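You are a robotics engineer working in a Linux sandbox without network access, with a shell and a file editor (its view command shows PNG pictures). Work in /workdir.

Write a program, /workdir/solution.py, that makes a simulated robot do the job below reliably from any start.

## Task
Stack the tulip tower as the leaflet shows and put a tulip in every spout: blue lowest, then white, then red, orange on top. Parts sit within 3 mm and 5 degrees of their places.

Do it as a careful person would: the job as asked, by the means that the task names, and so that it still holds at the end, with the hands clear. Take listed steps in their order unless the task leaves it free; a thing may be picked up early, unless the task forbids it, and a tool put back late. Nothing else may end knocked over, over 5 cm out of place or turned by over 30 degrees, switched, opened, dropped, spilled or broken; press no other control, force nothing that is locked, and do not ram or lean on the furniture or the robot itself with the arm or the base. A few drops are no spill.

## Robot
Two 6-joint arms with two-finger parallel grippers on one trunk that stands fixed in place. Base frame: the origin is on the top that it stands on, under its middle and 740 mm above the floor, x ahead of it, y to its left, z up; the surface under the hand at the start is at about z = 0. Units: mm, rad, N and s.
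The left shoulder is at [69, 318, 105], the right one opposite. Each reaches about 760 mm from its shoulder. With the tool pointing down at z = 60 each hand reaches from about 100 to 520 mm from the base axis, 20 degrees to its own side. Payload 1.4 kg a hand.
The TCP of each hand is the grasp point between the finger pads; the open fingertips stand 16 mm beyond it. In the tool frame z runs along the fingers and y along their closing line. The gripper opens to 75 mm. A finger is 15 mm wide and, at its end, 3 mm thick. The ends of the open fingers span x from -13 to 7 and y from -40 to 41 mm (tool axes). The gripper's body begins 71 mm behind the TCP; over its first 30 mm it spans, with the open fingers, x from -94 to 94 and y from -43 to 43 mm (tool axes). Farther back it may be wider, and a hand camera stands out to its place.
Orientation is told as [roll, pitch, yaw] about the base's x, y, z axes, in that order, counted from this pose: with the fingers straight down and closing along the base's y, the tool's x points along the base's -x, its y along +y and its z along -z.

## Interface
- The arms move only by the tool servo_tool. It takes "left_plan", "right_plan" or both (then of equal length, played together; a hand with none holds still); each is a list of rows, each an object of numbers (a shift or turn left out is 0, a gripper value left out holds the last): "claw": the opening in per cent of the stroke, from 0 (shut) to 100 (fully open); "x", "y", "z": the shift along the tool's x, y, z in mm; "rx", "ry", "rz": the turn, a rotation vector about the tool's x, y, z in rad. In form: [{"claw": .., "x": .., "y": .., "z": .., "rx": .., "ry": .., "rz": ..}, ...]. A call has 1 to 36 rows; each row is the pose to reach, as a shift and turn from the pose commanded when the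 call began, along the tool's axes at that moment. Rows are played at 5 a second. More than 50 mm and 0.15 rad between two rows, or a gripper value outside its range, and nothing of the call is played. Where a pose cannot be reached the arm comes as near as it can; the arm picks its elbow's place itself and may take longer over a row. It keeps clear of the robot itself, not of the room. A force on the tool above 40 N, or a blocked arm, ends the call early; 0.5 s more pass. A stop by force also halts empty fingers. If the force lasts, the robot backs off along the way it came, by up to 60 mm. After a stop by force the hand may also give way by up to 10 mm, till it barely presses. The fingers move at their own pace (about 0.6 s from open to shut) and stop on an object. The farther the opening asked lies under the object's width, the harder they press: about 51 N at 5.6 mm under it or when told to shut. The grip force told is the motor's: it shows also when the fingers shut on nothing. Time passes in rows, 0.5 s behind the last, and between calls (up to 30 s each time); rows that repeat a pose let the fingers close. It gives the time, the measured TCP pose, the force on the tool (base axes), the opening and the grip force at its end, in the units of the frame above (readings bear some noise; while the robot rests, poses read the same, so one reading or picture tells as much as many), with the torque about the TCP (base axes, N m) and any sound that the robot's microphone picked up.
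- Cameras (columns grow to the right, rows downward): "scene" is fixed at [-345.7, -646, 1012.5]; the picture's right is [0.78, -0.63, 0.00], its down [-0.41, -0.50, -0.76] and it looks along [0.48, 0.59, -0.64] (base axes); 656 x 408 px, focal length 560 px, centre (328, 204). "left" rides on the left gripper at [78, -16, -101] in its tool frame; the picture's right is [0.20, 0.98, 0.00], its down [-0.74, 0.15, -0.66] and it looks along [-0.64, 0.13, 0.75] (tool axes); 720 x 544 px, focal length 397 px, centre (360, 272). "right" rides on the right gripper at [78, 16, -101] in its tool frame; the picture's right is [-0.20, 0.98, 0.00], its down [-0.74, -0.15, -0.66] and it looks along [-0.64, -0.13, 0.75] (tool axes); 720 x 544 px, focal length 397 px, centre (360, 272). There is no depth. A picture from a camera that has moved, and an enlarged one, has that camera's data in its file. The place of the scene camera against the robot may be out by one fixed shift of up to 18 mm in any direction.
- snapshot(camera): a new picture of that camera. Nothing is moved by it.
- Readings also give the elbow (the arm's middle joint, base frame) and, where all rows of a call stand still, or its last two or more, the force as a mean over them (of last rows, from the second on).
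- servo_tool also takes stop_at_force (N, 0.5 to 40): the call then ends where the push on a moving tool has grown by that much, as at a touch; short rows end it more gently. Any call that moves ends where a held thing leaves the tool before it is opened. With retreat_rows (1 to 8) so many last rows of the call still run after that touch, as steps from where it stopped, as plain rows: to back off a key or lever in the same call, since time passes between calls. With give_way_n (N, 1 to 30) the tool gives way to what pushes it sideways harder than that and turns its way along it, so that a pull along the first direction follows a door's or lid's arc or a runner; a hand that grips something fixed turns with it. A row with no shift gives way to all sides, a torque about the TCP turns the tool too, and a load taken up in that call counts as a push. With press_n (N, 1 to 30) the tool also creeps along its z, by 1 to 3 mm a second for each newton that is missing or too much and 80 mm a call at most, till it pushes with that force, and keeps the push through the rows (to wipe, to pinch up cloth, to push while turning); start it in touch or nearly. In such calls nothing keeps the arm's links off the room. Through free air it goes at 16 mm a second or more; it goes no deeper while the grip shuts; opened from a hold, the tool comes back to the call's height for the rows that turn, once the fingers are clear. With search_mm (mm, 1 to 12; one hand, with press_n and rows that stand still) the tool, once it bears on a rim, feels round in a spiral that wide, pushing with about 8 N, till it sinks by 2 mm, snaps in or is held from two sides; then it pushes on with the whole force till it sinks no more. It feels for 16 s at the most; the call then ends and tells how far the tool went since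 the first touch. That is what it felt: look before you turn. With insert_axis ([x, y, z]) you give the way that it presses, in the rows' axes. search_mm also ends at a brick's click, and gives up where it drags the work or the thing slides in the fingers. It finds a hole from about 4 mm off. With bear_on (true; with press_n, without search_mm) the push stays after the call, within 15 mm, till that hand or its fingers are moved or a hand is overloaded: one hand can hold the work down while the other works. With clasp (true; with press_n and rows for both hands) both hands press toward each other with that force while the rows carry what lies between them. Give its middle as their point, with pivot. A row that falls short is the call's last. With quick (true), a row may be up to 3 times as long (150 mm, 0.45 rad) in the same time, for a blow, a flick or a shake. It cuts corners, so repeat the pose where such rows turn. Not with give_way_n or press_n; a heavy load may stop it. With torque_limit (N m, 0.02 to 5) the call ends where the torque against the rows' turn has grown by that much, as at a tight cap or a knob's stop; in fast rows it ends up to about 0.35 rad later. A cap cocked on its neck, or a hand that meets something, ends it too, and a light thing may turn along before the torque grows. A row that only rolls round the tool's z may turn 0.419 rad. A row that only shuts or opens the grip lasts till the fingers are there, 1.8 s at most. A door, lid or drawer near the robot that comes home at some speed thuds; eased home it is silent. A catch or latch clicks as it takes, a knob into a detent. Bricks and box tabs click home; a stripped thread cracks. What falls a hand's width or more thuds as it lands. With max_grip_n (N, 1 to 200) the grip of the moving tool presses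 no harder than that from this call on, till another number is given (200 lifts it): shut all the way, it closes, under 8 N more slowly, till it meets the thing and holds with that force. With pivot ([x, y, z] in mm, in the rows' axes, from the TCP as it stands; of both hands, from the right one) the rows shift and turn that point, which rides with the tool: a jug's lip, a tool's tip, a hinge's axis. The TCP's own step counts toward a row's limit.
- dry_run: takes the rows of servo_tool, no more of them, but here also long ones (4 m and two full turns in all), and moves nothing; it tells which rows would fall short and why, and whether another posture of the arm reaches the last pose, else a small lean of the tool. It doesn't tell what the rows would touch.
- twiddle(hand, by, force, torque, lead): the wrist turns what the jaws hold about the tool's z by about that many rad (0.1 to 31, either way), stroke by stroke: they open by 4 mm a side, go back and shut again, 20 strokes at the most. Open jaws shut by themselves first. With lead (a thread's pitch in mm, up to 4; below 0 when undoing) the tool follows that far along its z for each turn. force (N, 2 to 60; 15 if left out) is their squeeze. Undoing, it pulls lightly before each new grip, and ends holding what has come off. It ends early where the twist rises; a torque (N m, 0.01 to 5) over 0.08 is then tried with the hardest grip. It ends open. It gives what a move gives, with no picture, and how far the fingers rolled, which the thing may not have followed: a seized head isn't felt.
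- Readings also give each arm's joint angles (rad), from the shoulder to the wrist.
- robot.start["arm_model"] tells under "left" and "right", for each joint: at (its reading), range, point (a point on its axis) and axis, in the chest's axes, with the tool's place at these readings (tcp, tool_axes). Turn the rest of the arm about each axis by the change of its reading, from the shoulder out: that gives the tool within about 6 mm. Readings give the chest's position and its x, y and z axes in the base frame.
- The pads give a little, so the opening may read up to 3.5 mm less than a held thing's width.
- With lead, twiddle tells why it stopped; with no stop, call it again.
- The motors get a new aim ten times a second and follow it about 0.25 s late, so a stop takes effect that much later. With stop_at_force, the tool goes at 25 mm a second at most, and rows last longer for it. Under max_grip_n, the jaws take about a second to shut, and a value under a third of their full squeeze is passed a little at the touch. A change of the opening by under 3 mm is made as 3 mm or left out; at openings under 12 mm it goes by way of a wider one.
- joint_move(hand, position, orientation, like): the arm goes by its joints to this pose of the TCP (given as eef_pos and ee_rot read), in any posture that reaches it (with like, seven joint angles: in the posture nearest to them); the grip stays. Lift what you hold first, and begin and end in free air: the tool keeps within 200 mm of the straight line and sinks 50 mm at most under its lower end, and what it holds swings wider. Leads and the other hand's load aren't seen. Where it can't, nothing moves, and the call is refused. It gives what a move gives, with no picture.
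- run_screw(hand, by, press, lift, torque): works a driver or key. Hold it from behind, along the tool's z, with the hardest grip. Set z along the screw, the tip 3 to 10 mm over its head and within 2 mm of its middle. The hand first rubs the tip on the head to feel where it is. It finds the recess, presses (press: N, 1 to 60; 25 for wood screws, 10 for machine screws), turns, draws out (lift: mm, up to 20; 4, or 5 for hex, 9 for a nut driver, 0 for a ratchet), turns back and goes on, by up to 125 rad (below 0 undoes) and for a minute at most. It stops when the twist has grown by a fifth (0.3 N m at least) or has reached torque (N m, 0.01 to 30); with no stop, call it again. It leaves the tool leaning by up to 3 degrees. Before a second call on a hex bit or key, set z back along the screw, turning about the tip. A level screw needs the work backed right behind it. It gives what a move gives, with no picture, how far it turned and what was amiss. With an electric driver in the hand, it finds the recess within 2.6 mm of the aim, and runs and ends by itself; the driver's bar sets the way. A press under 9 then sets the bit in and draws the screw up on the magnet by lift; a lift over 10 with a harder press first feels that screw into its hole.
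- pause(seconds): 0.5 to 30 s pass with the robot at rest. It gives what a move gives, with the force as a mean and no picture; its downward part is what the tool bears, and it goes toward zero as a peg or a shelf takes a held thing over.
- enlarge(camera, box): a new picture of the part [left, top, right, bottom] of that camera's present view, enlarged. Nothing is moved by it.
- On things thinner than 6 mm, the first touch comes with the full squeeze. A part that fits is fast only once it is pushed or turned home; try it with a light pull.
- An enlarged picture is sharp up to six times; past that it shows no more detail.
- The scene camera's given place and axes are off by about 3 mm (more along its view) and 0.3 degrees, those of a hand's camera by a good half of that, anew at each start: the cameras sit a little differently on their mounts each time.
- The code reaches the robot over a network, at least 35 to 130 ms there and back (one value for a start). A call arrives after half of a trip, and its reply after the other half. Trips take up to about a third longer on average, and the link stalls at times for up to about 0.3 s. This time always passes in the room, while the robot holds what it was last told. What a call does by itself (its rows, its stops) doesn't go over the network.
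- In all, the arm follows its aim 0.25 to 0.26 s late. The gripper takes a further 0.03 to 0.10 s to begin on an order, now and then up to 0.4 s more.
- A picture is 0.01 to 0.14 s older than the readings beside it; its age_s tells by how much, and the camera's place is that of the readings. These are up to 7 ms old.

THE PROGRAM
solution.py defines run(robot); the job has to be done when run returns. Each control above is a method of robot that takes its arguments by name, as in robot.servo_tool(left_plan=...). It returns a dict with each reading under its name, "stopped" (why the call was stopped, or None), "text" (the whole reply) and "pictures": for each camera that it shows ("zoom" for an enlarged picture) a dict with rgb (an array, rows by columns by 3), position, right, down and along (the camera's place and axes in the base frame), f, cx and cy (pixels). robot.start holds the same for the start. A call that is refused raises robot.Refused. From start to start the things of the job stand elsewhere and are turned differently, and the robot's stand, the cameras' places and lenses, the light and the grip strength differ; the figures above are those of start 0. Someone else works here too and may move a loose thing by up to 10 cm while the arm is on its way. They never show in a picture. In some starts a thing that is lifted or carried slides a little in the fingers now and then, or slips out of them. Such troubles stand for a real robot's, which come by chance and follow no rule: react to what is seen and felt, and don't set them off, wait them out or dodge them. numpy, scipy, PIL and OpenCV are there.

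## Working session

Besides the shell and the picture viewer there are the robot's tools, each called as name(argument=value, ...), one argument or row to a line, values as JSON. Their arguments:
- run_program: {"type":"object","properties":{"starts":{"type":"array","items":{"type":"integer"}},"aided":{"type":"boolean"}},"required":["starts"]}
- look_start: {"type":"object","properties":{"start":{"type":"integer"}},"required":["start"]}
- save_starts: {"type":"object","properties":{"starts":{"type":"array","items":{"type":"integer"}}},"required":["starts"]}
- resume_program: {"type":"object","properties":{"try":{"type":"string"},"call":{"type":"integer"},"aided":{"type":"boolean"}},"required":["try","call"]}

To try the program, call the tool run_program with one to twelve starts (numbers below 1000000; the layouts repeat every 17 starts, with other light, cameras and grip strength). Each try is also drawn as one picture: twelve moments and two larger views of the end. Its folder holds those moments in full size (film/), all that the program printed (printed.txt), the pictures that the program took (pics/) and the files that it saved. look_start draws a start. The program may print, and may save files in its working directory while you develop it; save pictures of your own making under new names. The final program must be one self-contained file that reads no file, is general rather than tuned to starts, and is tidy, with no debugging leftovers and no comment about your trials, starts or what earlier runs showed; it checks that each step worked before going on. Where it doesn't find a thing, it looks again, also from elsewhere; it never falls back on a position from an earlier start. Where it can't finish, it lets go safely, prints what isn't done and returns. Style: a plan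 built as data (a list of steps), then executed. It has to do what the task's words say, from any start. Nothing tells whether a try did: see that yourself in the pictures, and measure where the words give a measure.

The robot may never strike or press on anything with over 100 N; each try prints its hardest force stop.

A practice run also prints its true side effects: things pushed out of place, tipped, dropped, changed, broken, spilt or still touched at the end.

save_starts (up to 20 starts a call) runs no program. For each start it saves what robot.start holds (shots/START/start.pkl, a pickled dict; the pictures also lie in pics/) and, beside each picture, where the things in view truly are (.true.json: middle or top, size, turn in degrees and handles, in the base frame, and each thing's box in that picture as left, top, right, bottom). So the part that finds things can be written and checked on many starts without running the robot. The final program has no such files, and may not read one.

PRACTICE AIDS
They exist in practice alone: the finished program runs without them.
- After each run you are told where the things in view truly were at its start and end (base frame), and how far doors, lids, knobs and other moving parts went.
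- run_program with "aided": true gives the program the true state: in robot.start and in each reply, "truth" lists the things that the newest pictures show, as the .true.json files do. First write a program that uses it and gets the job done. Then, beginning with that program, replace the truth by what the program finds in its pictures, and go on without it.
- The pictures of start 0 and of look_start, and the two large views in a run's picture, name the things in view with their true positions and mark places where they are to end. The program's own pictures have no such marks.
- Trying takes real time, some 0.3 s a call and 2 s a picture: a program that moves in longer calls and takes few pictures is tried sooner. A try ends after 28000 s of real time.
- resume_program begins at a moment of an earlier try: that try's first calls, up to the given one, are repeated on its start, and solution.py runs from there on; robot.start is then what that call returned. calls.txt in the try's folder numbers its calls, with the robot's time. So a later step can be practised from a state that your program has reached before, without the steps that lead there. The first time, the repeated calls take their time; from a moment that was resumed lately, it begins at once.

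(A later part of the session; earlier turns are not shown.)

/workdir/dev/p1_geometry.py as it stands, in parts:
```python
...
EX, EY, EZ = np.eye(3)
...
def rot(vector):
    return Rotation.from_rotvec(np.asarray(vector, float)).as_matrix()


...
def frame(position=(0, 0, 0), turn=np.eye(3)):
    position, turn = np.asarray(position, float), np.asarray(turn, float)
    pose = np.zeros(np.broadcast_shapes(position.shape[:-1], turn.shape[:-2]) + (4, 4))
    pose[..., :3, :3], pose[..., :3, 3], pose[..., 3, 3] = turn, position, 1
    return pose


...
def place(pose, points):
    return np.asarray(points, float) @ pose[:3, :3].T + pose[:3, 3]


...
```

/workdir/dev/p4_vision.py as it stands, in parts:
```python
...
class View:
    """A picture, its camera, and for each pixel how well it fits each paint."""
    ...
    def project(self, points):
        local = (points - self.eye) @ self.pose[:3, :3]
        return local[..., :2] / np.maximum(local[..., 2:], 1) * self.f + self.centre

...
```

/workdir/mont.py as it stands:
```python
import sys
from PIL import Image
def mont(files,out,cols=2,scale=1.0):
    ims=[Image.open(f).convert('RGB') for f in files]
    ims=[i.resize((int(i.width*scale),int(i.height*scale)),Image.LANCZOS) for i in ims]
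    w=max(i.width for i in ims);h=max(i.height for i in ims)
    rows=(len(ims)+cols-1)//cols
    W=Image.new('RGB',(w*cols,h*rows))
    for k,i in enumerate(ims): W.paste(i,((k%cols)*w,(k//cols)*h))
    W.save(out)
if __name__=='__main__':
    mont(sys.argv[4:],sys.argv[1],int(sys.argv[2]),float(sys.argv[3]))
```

View /tmp/a.png

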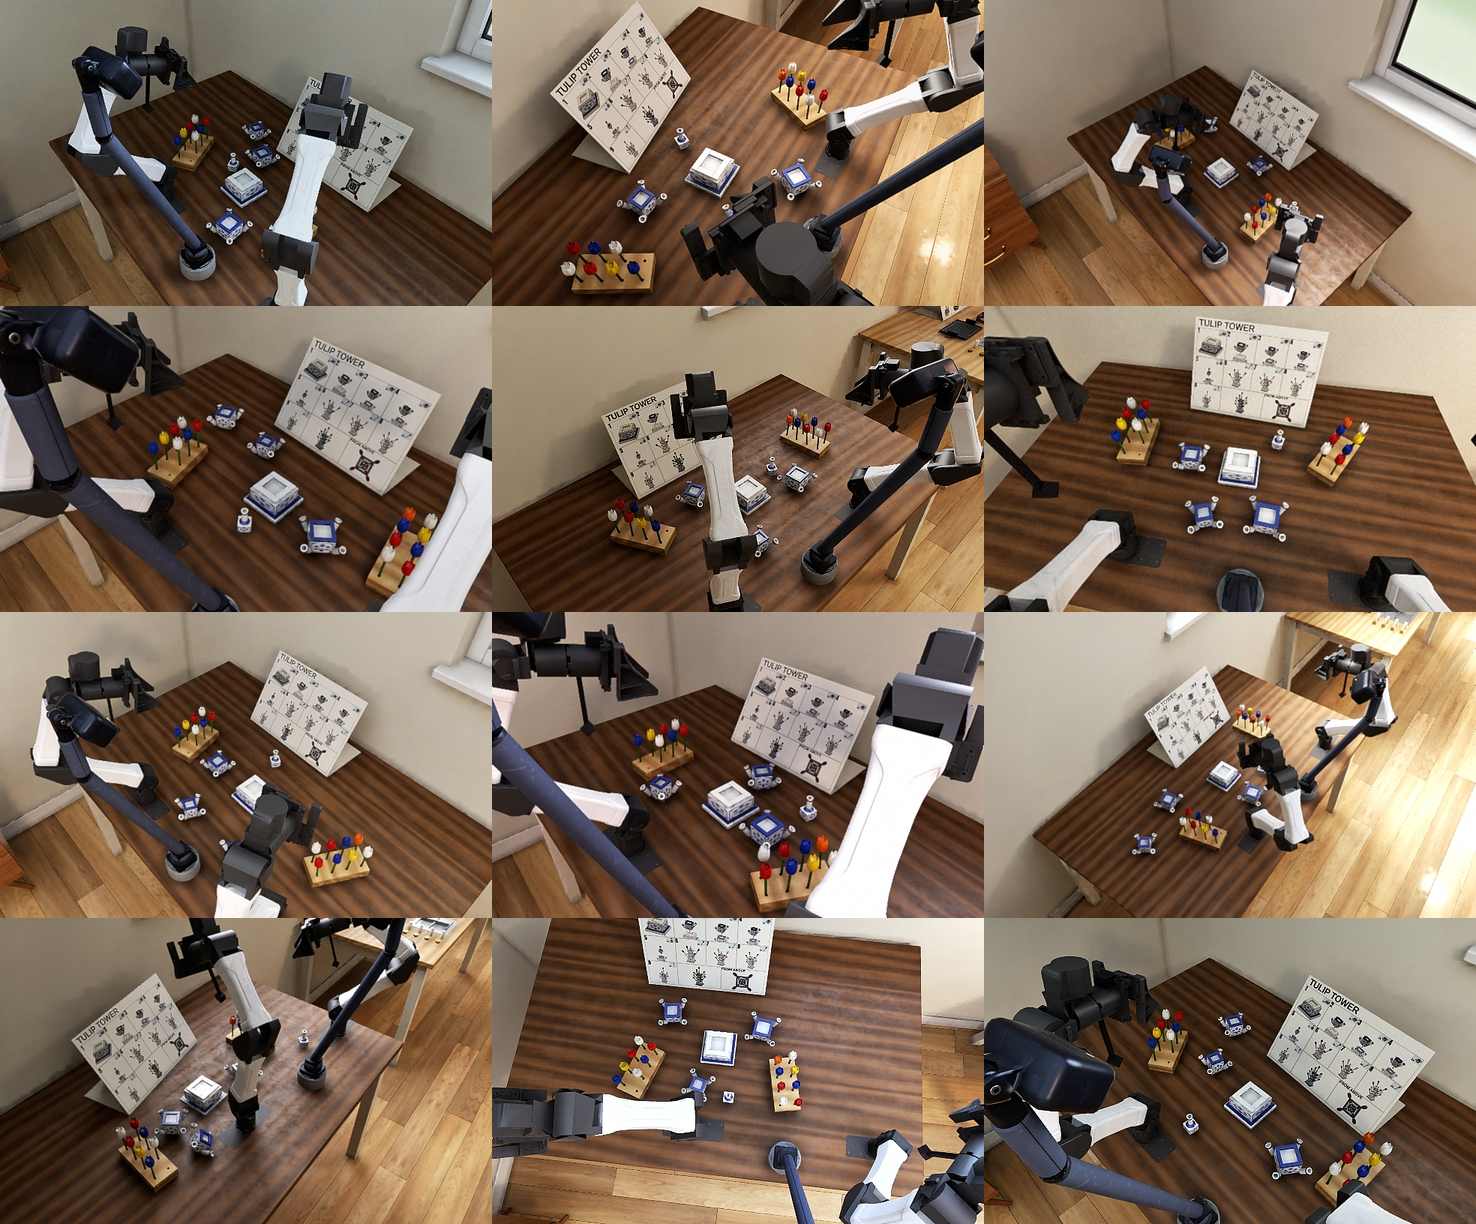

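```bash
cd /workdir/dev; cat > t3.py <<'E'
from dv import *
from scipy.optimize import least_squares
def load(f):
    p=json.load(open(f[:-4]+'.json'));p['rgb']=np.array(Image.open(f).convert('RGB'));return p
data={'28':[(1197,317),(1329,330),(1307,428),(1191,414)],'1':[(640,2),(691,78),(631,173),(567,112)],'22':[(312,337),(449,385),(382,493),(273,432)],'3':[(281,651),(380,702),(327,776),(250,718)],'9':[(1312,975),(1435,1052),(1358,1135),(1267,1057)]}
order=['0','1','2','22','27','28','3','38','6','7','8','9']
V={};P={}
for k,c in data.items():
    i=order.index(k);V[k]=View(load(sorted(glob.glob(f'../runs/015_start{k}/pics/*scene.png'))[-1]));P[k]=(np.array(c)-[i%3*492,i//3*306])/.75
def res(x):
    W,H,l=x[:3];r=[]
    for i,k in enumerate(data):
        T=frame([*x[3+3*i:5+3*i],0],rot(EZ*x[5+3*i]))
        up=np.array([np.sin(l),0,np.cos(l)])*H
        r.append(V[k].project(place(T,[up+EY*W/2,up-EY*W/2,-EY*W/2,EY*W/2]))-P[k])
    return np.ravel(r)
f=least_squares(res,[390,290,.4]+[560,100,0]*5);print(f.x[:3],f.x[3:].reshape(-1,3),f.fun.std())
E
export OMP_NUM_THREADS=1 OPENBLAS_NUM_THREADS=1; python t3.py; cd ..; python mont.py /tmp/a.png 3 0.75 $(ls runs/015_start7/pics/*.png | tail -13 | grep -v scene)
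```

```text
[404.67 324.51   0.79] [[537.97  55.09  -0.01]
 [710.58  -3.18  -2.02]
 [553.49 153.41   0.08]
 [600.23 139.81   0.06]
 [483.53  63.3   -0.1 ]] 7.139983631024337
```

View /tmp/a.png

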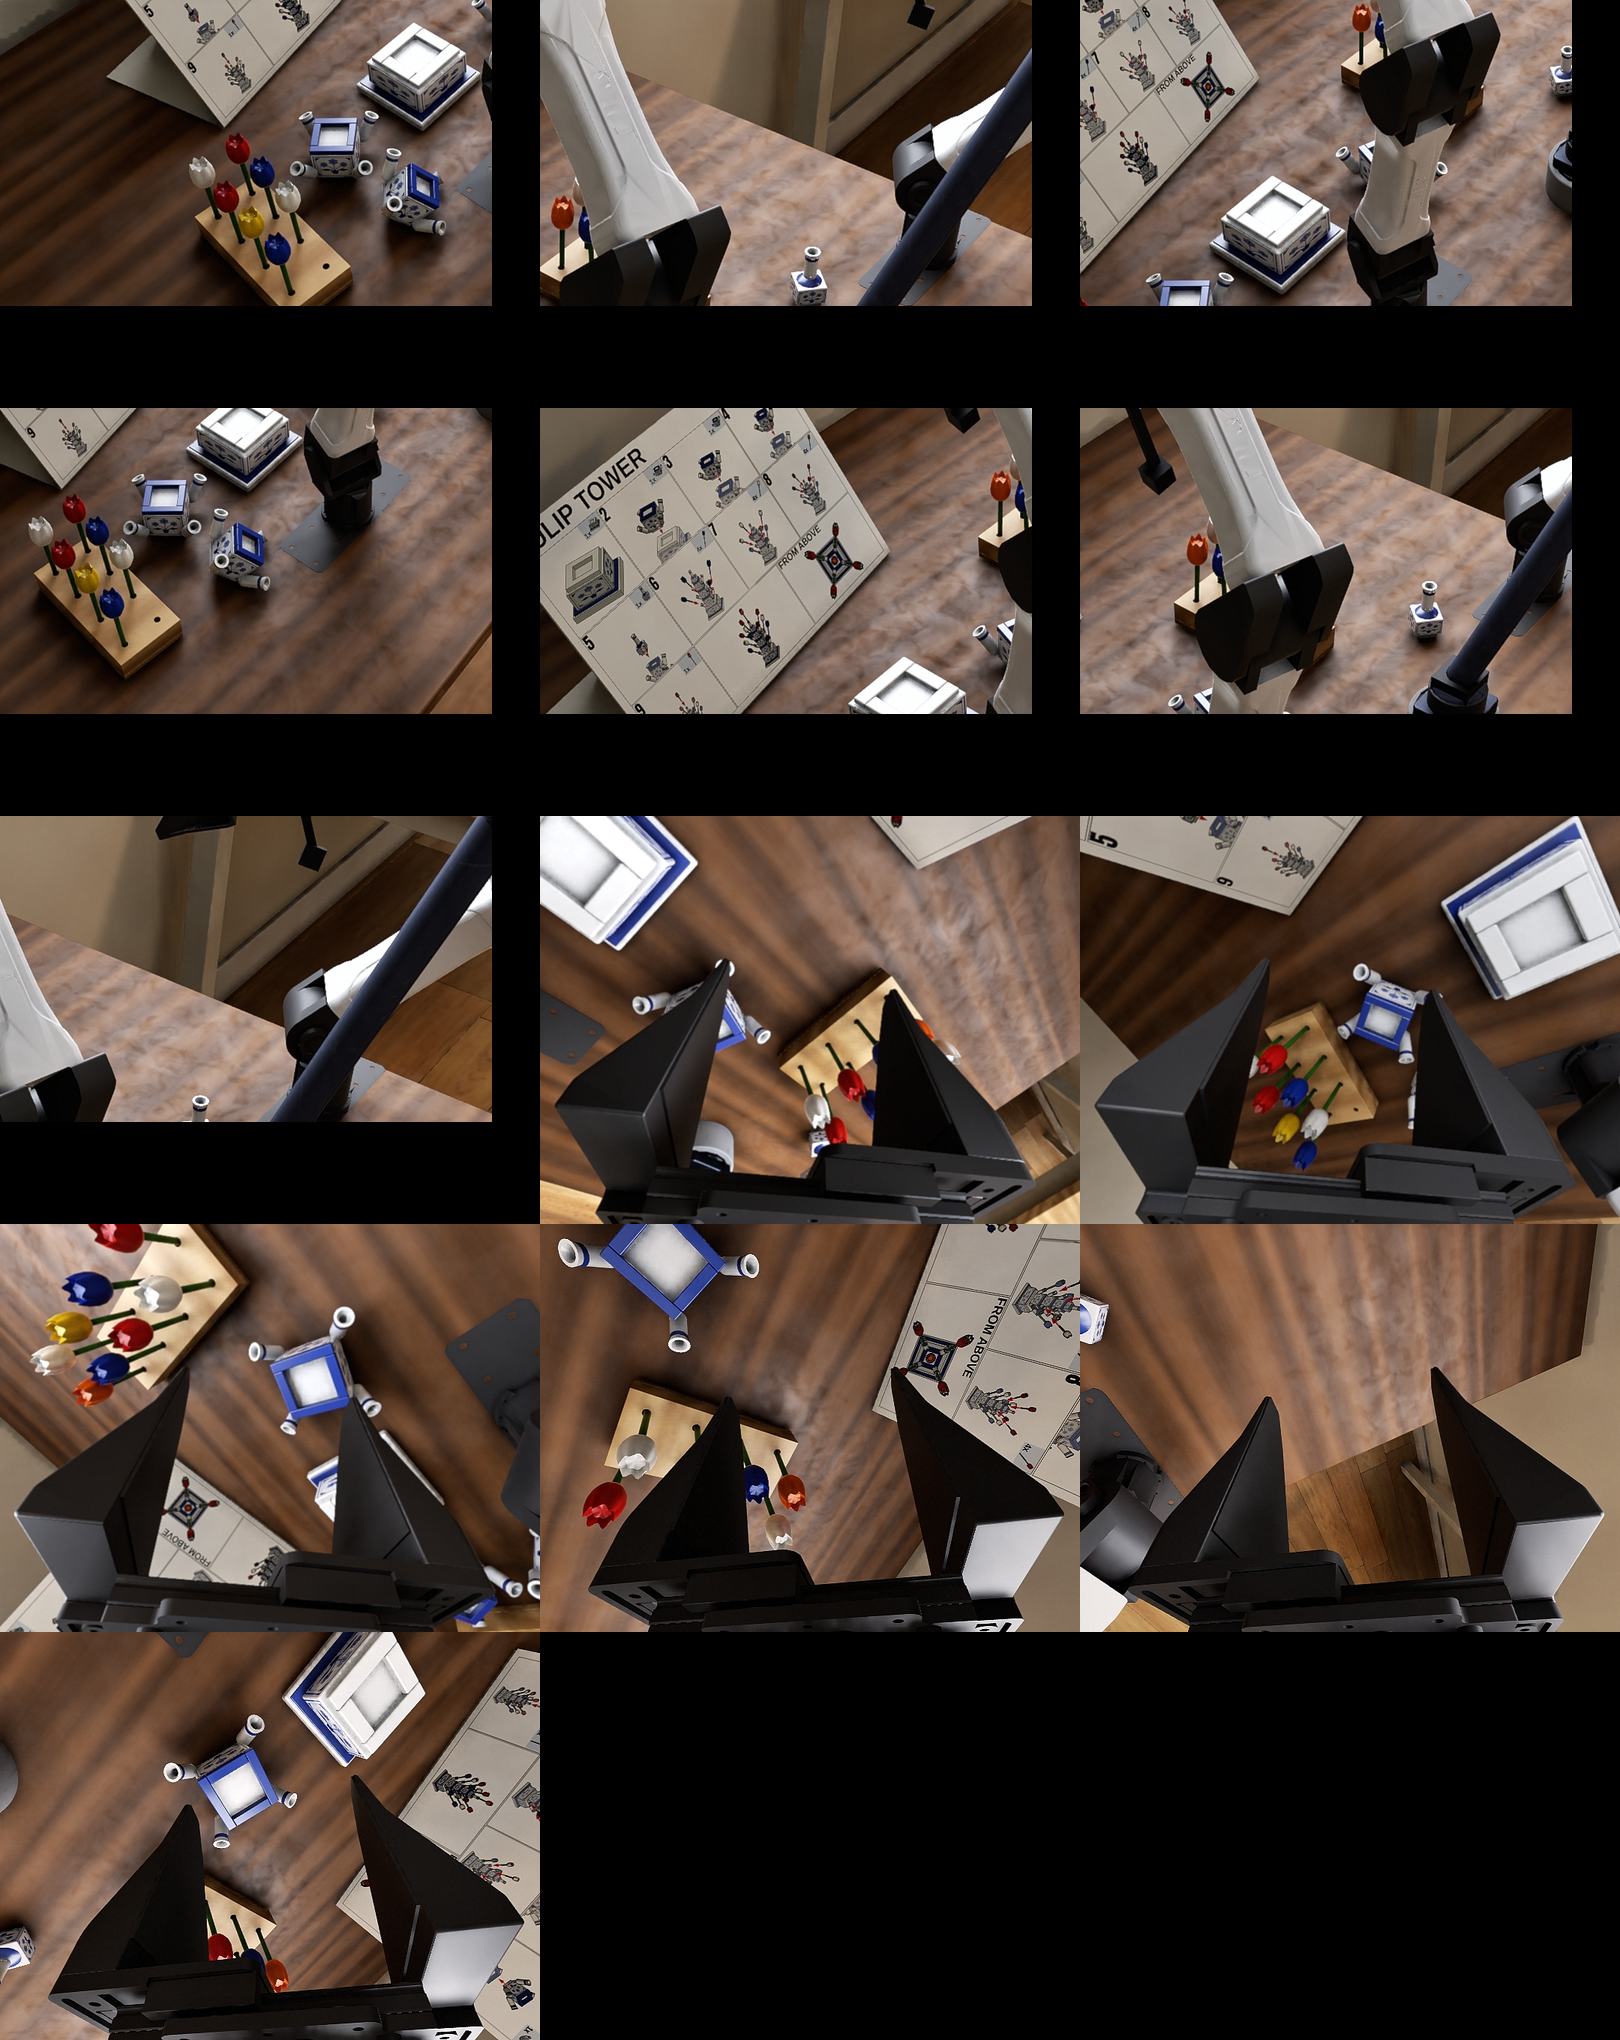

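```bash
cd /workdir/dev; sed -i "s/'1':\[(640,2),(691,78),(631,173),(567,112)\]/'1':[(567,112),(640,2),(691,78),(631,173)],'7':[(153,973),(197,1052),(130,1115),(83,1039)][3:]+[(153,973),(197,1052),(130,1115)],'6':[(1143,715),(1205,665),(1230,722),(1176,770)],'38':[(761,656),(874,696),(840,799),(731,751)]/; s/\[560,100,0\]\*5/[560,100,0]*8/" t3.py; export OMP_NUM_THREADS=1 OPENBLAS_NUM_THREADS=1; python t3.py
```

```text
[403.56 301.07   0.49] [[ 545.62   54.8    -0.02]
 [ 548.07 -120.25    0.21]
 [ 409.91  299.86    0.21]
 [ 523.38   59.88   -0.04]
 [ 562.62  281.93    0.17]
 [ 566.87  146.67    0.02]
 [ 622.51  128.71    0.02]
 [ 505.03   53.55   -0.14]] 4.813233667614719
```

```bash
cd /workdir/dev; cat >> t3.py <<'E'
full=dict(data)
for k in full:
    data={k:full[k]}
    f=least_squares(res,[390,290,.4,560,100,0]);print(k,f.x,f.fun.std().round(1))
E
export OMP_NUM_THREADS=1 OPENBLAS_NUM_THREADS=1; python t3.py | tail -8; grep -h -o "leaflet[^;]*" ../runs/*/result* ../runs/*/*.txt 2>/dev/null | sort | uniq | head; grep -l leaflet ../shots/*/pics/*.true.json | head -30; grep -h -o '"name": "tulip tower leaflet"[^}]*' ../shots/*/pics/*.true.json | sort -u | head -30
```

```text
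28 [408.35 304.64   0.61 544.78  55.31  -0.02] 0.7
1 [ 434.82  266.51    0.46  576.19 -132.72    0.22] 4.2
7 [368.01 311.5    0.4  404.18 317.1    0.19] 3.6
6 [406.87 311.98   0.5  516.33  62.12  -0.04] 0.9
38 [391.38 305.39   0.42 559.83 273.27   0.17] 2.7
22 [400.25 316.3    0.61 553.85 147.62   0.04] 2.9
3 [439.03 306.68   0.69 614.16 145.98   0.01] 2.8
9 [405.2  302.6    0.59 499.88  57.89  -0.13] 2.6
```

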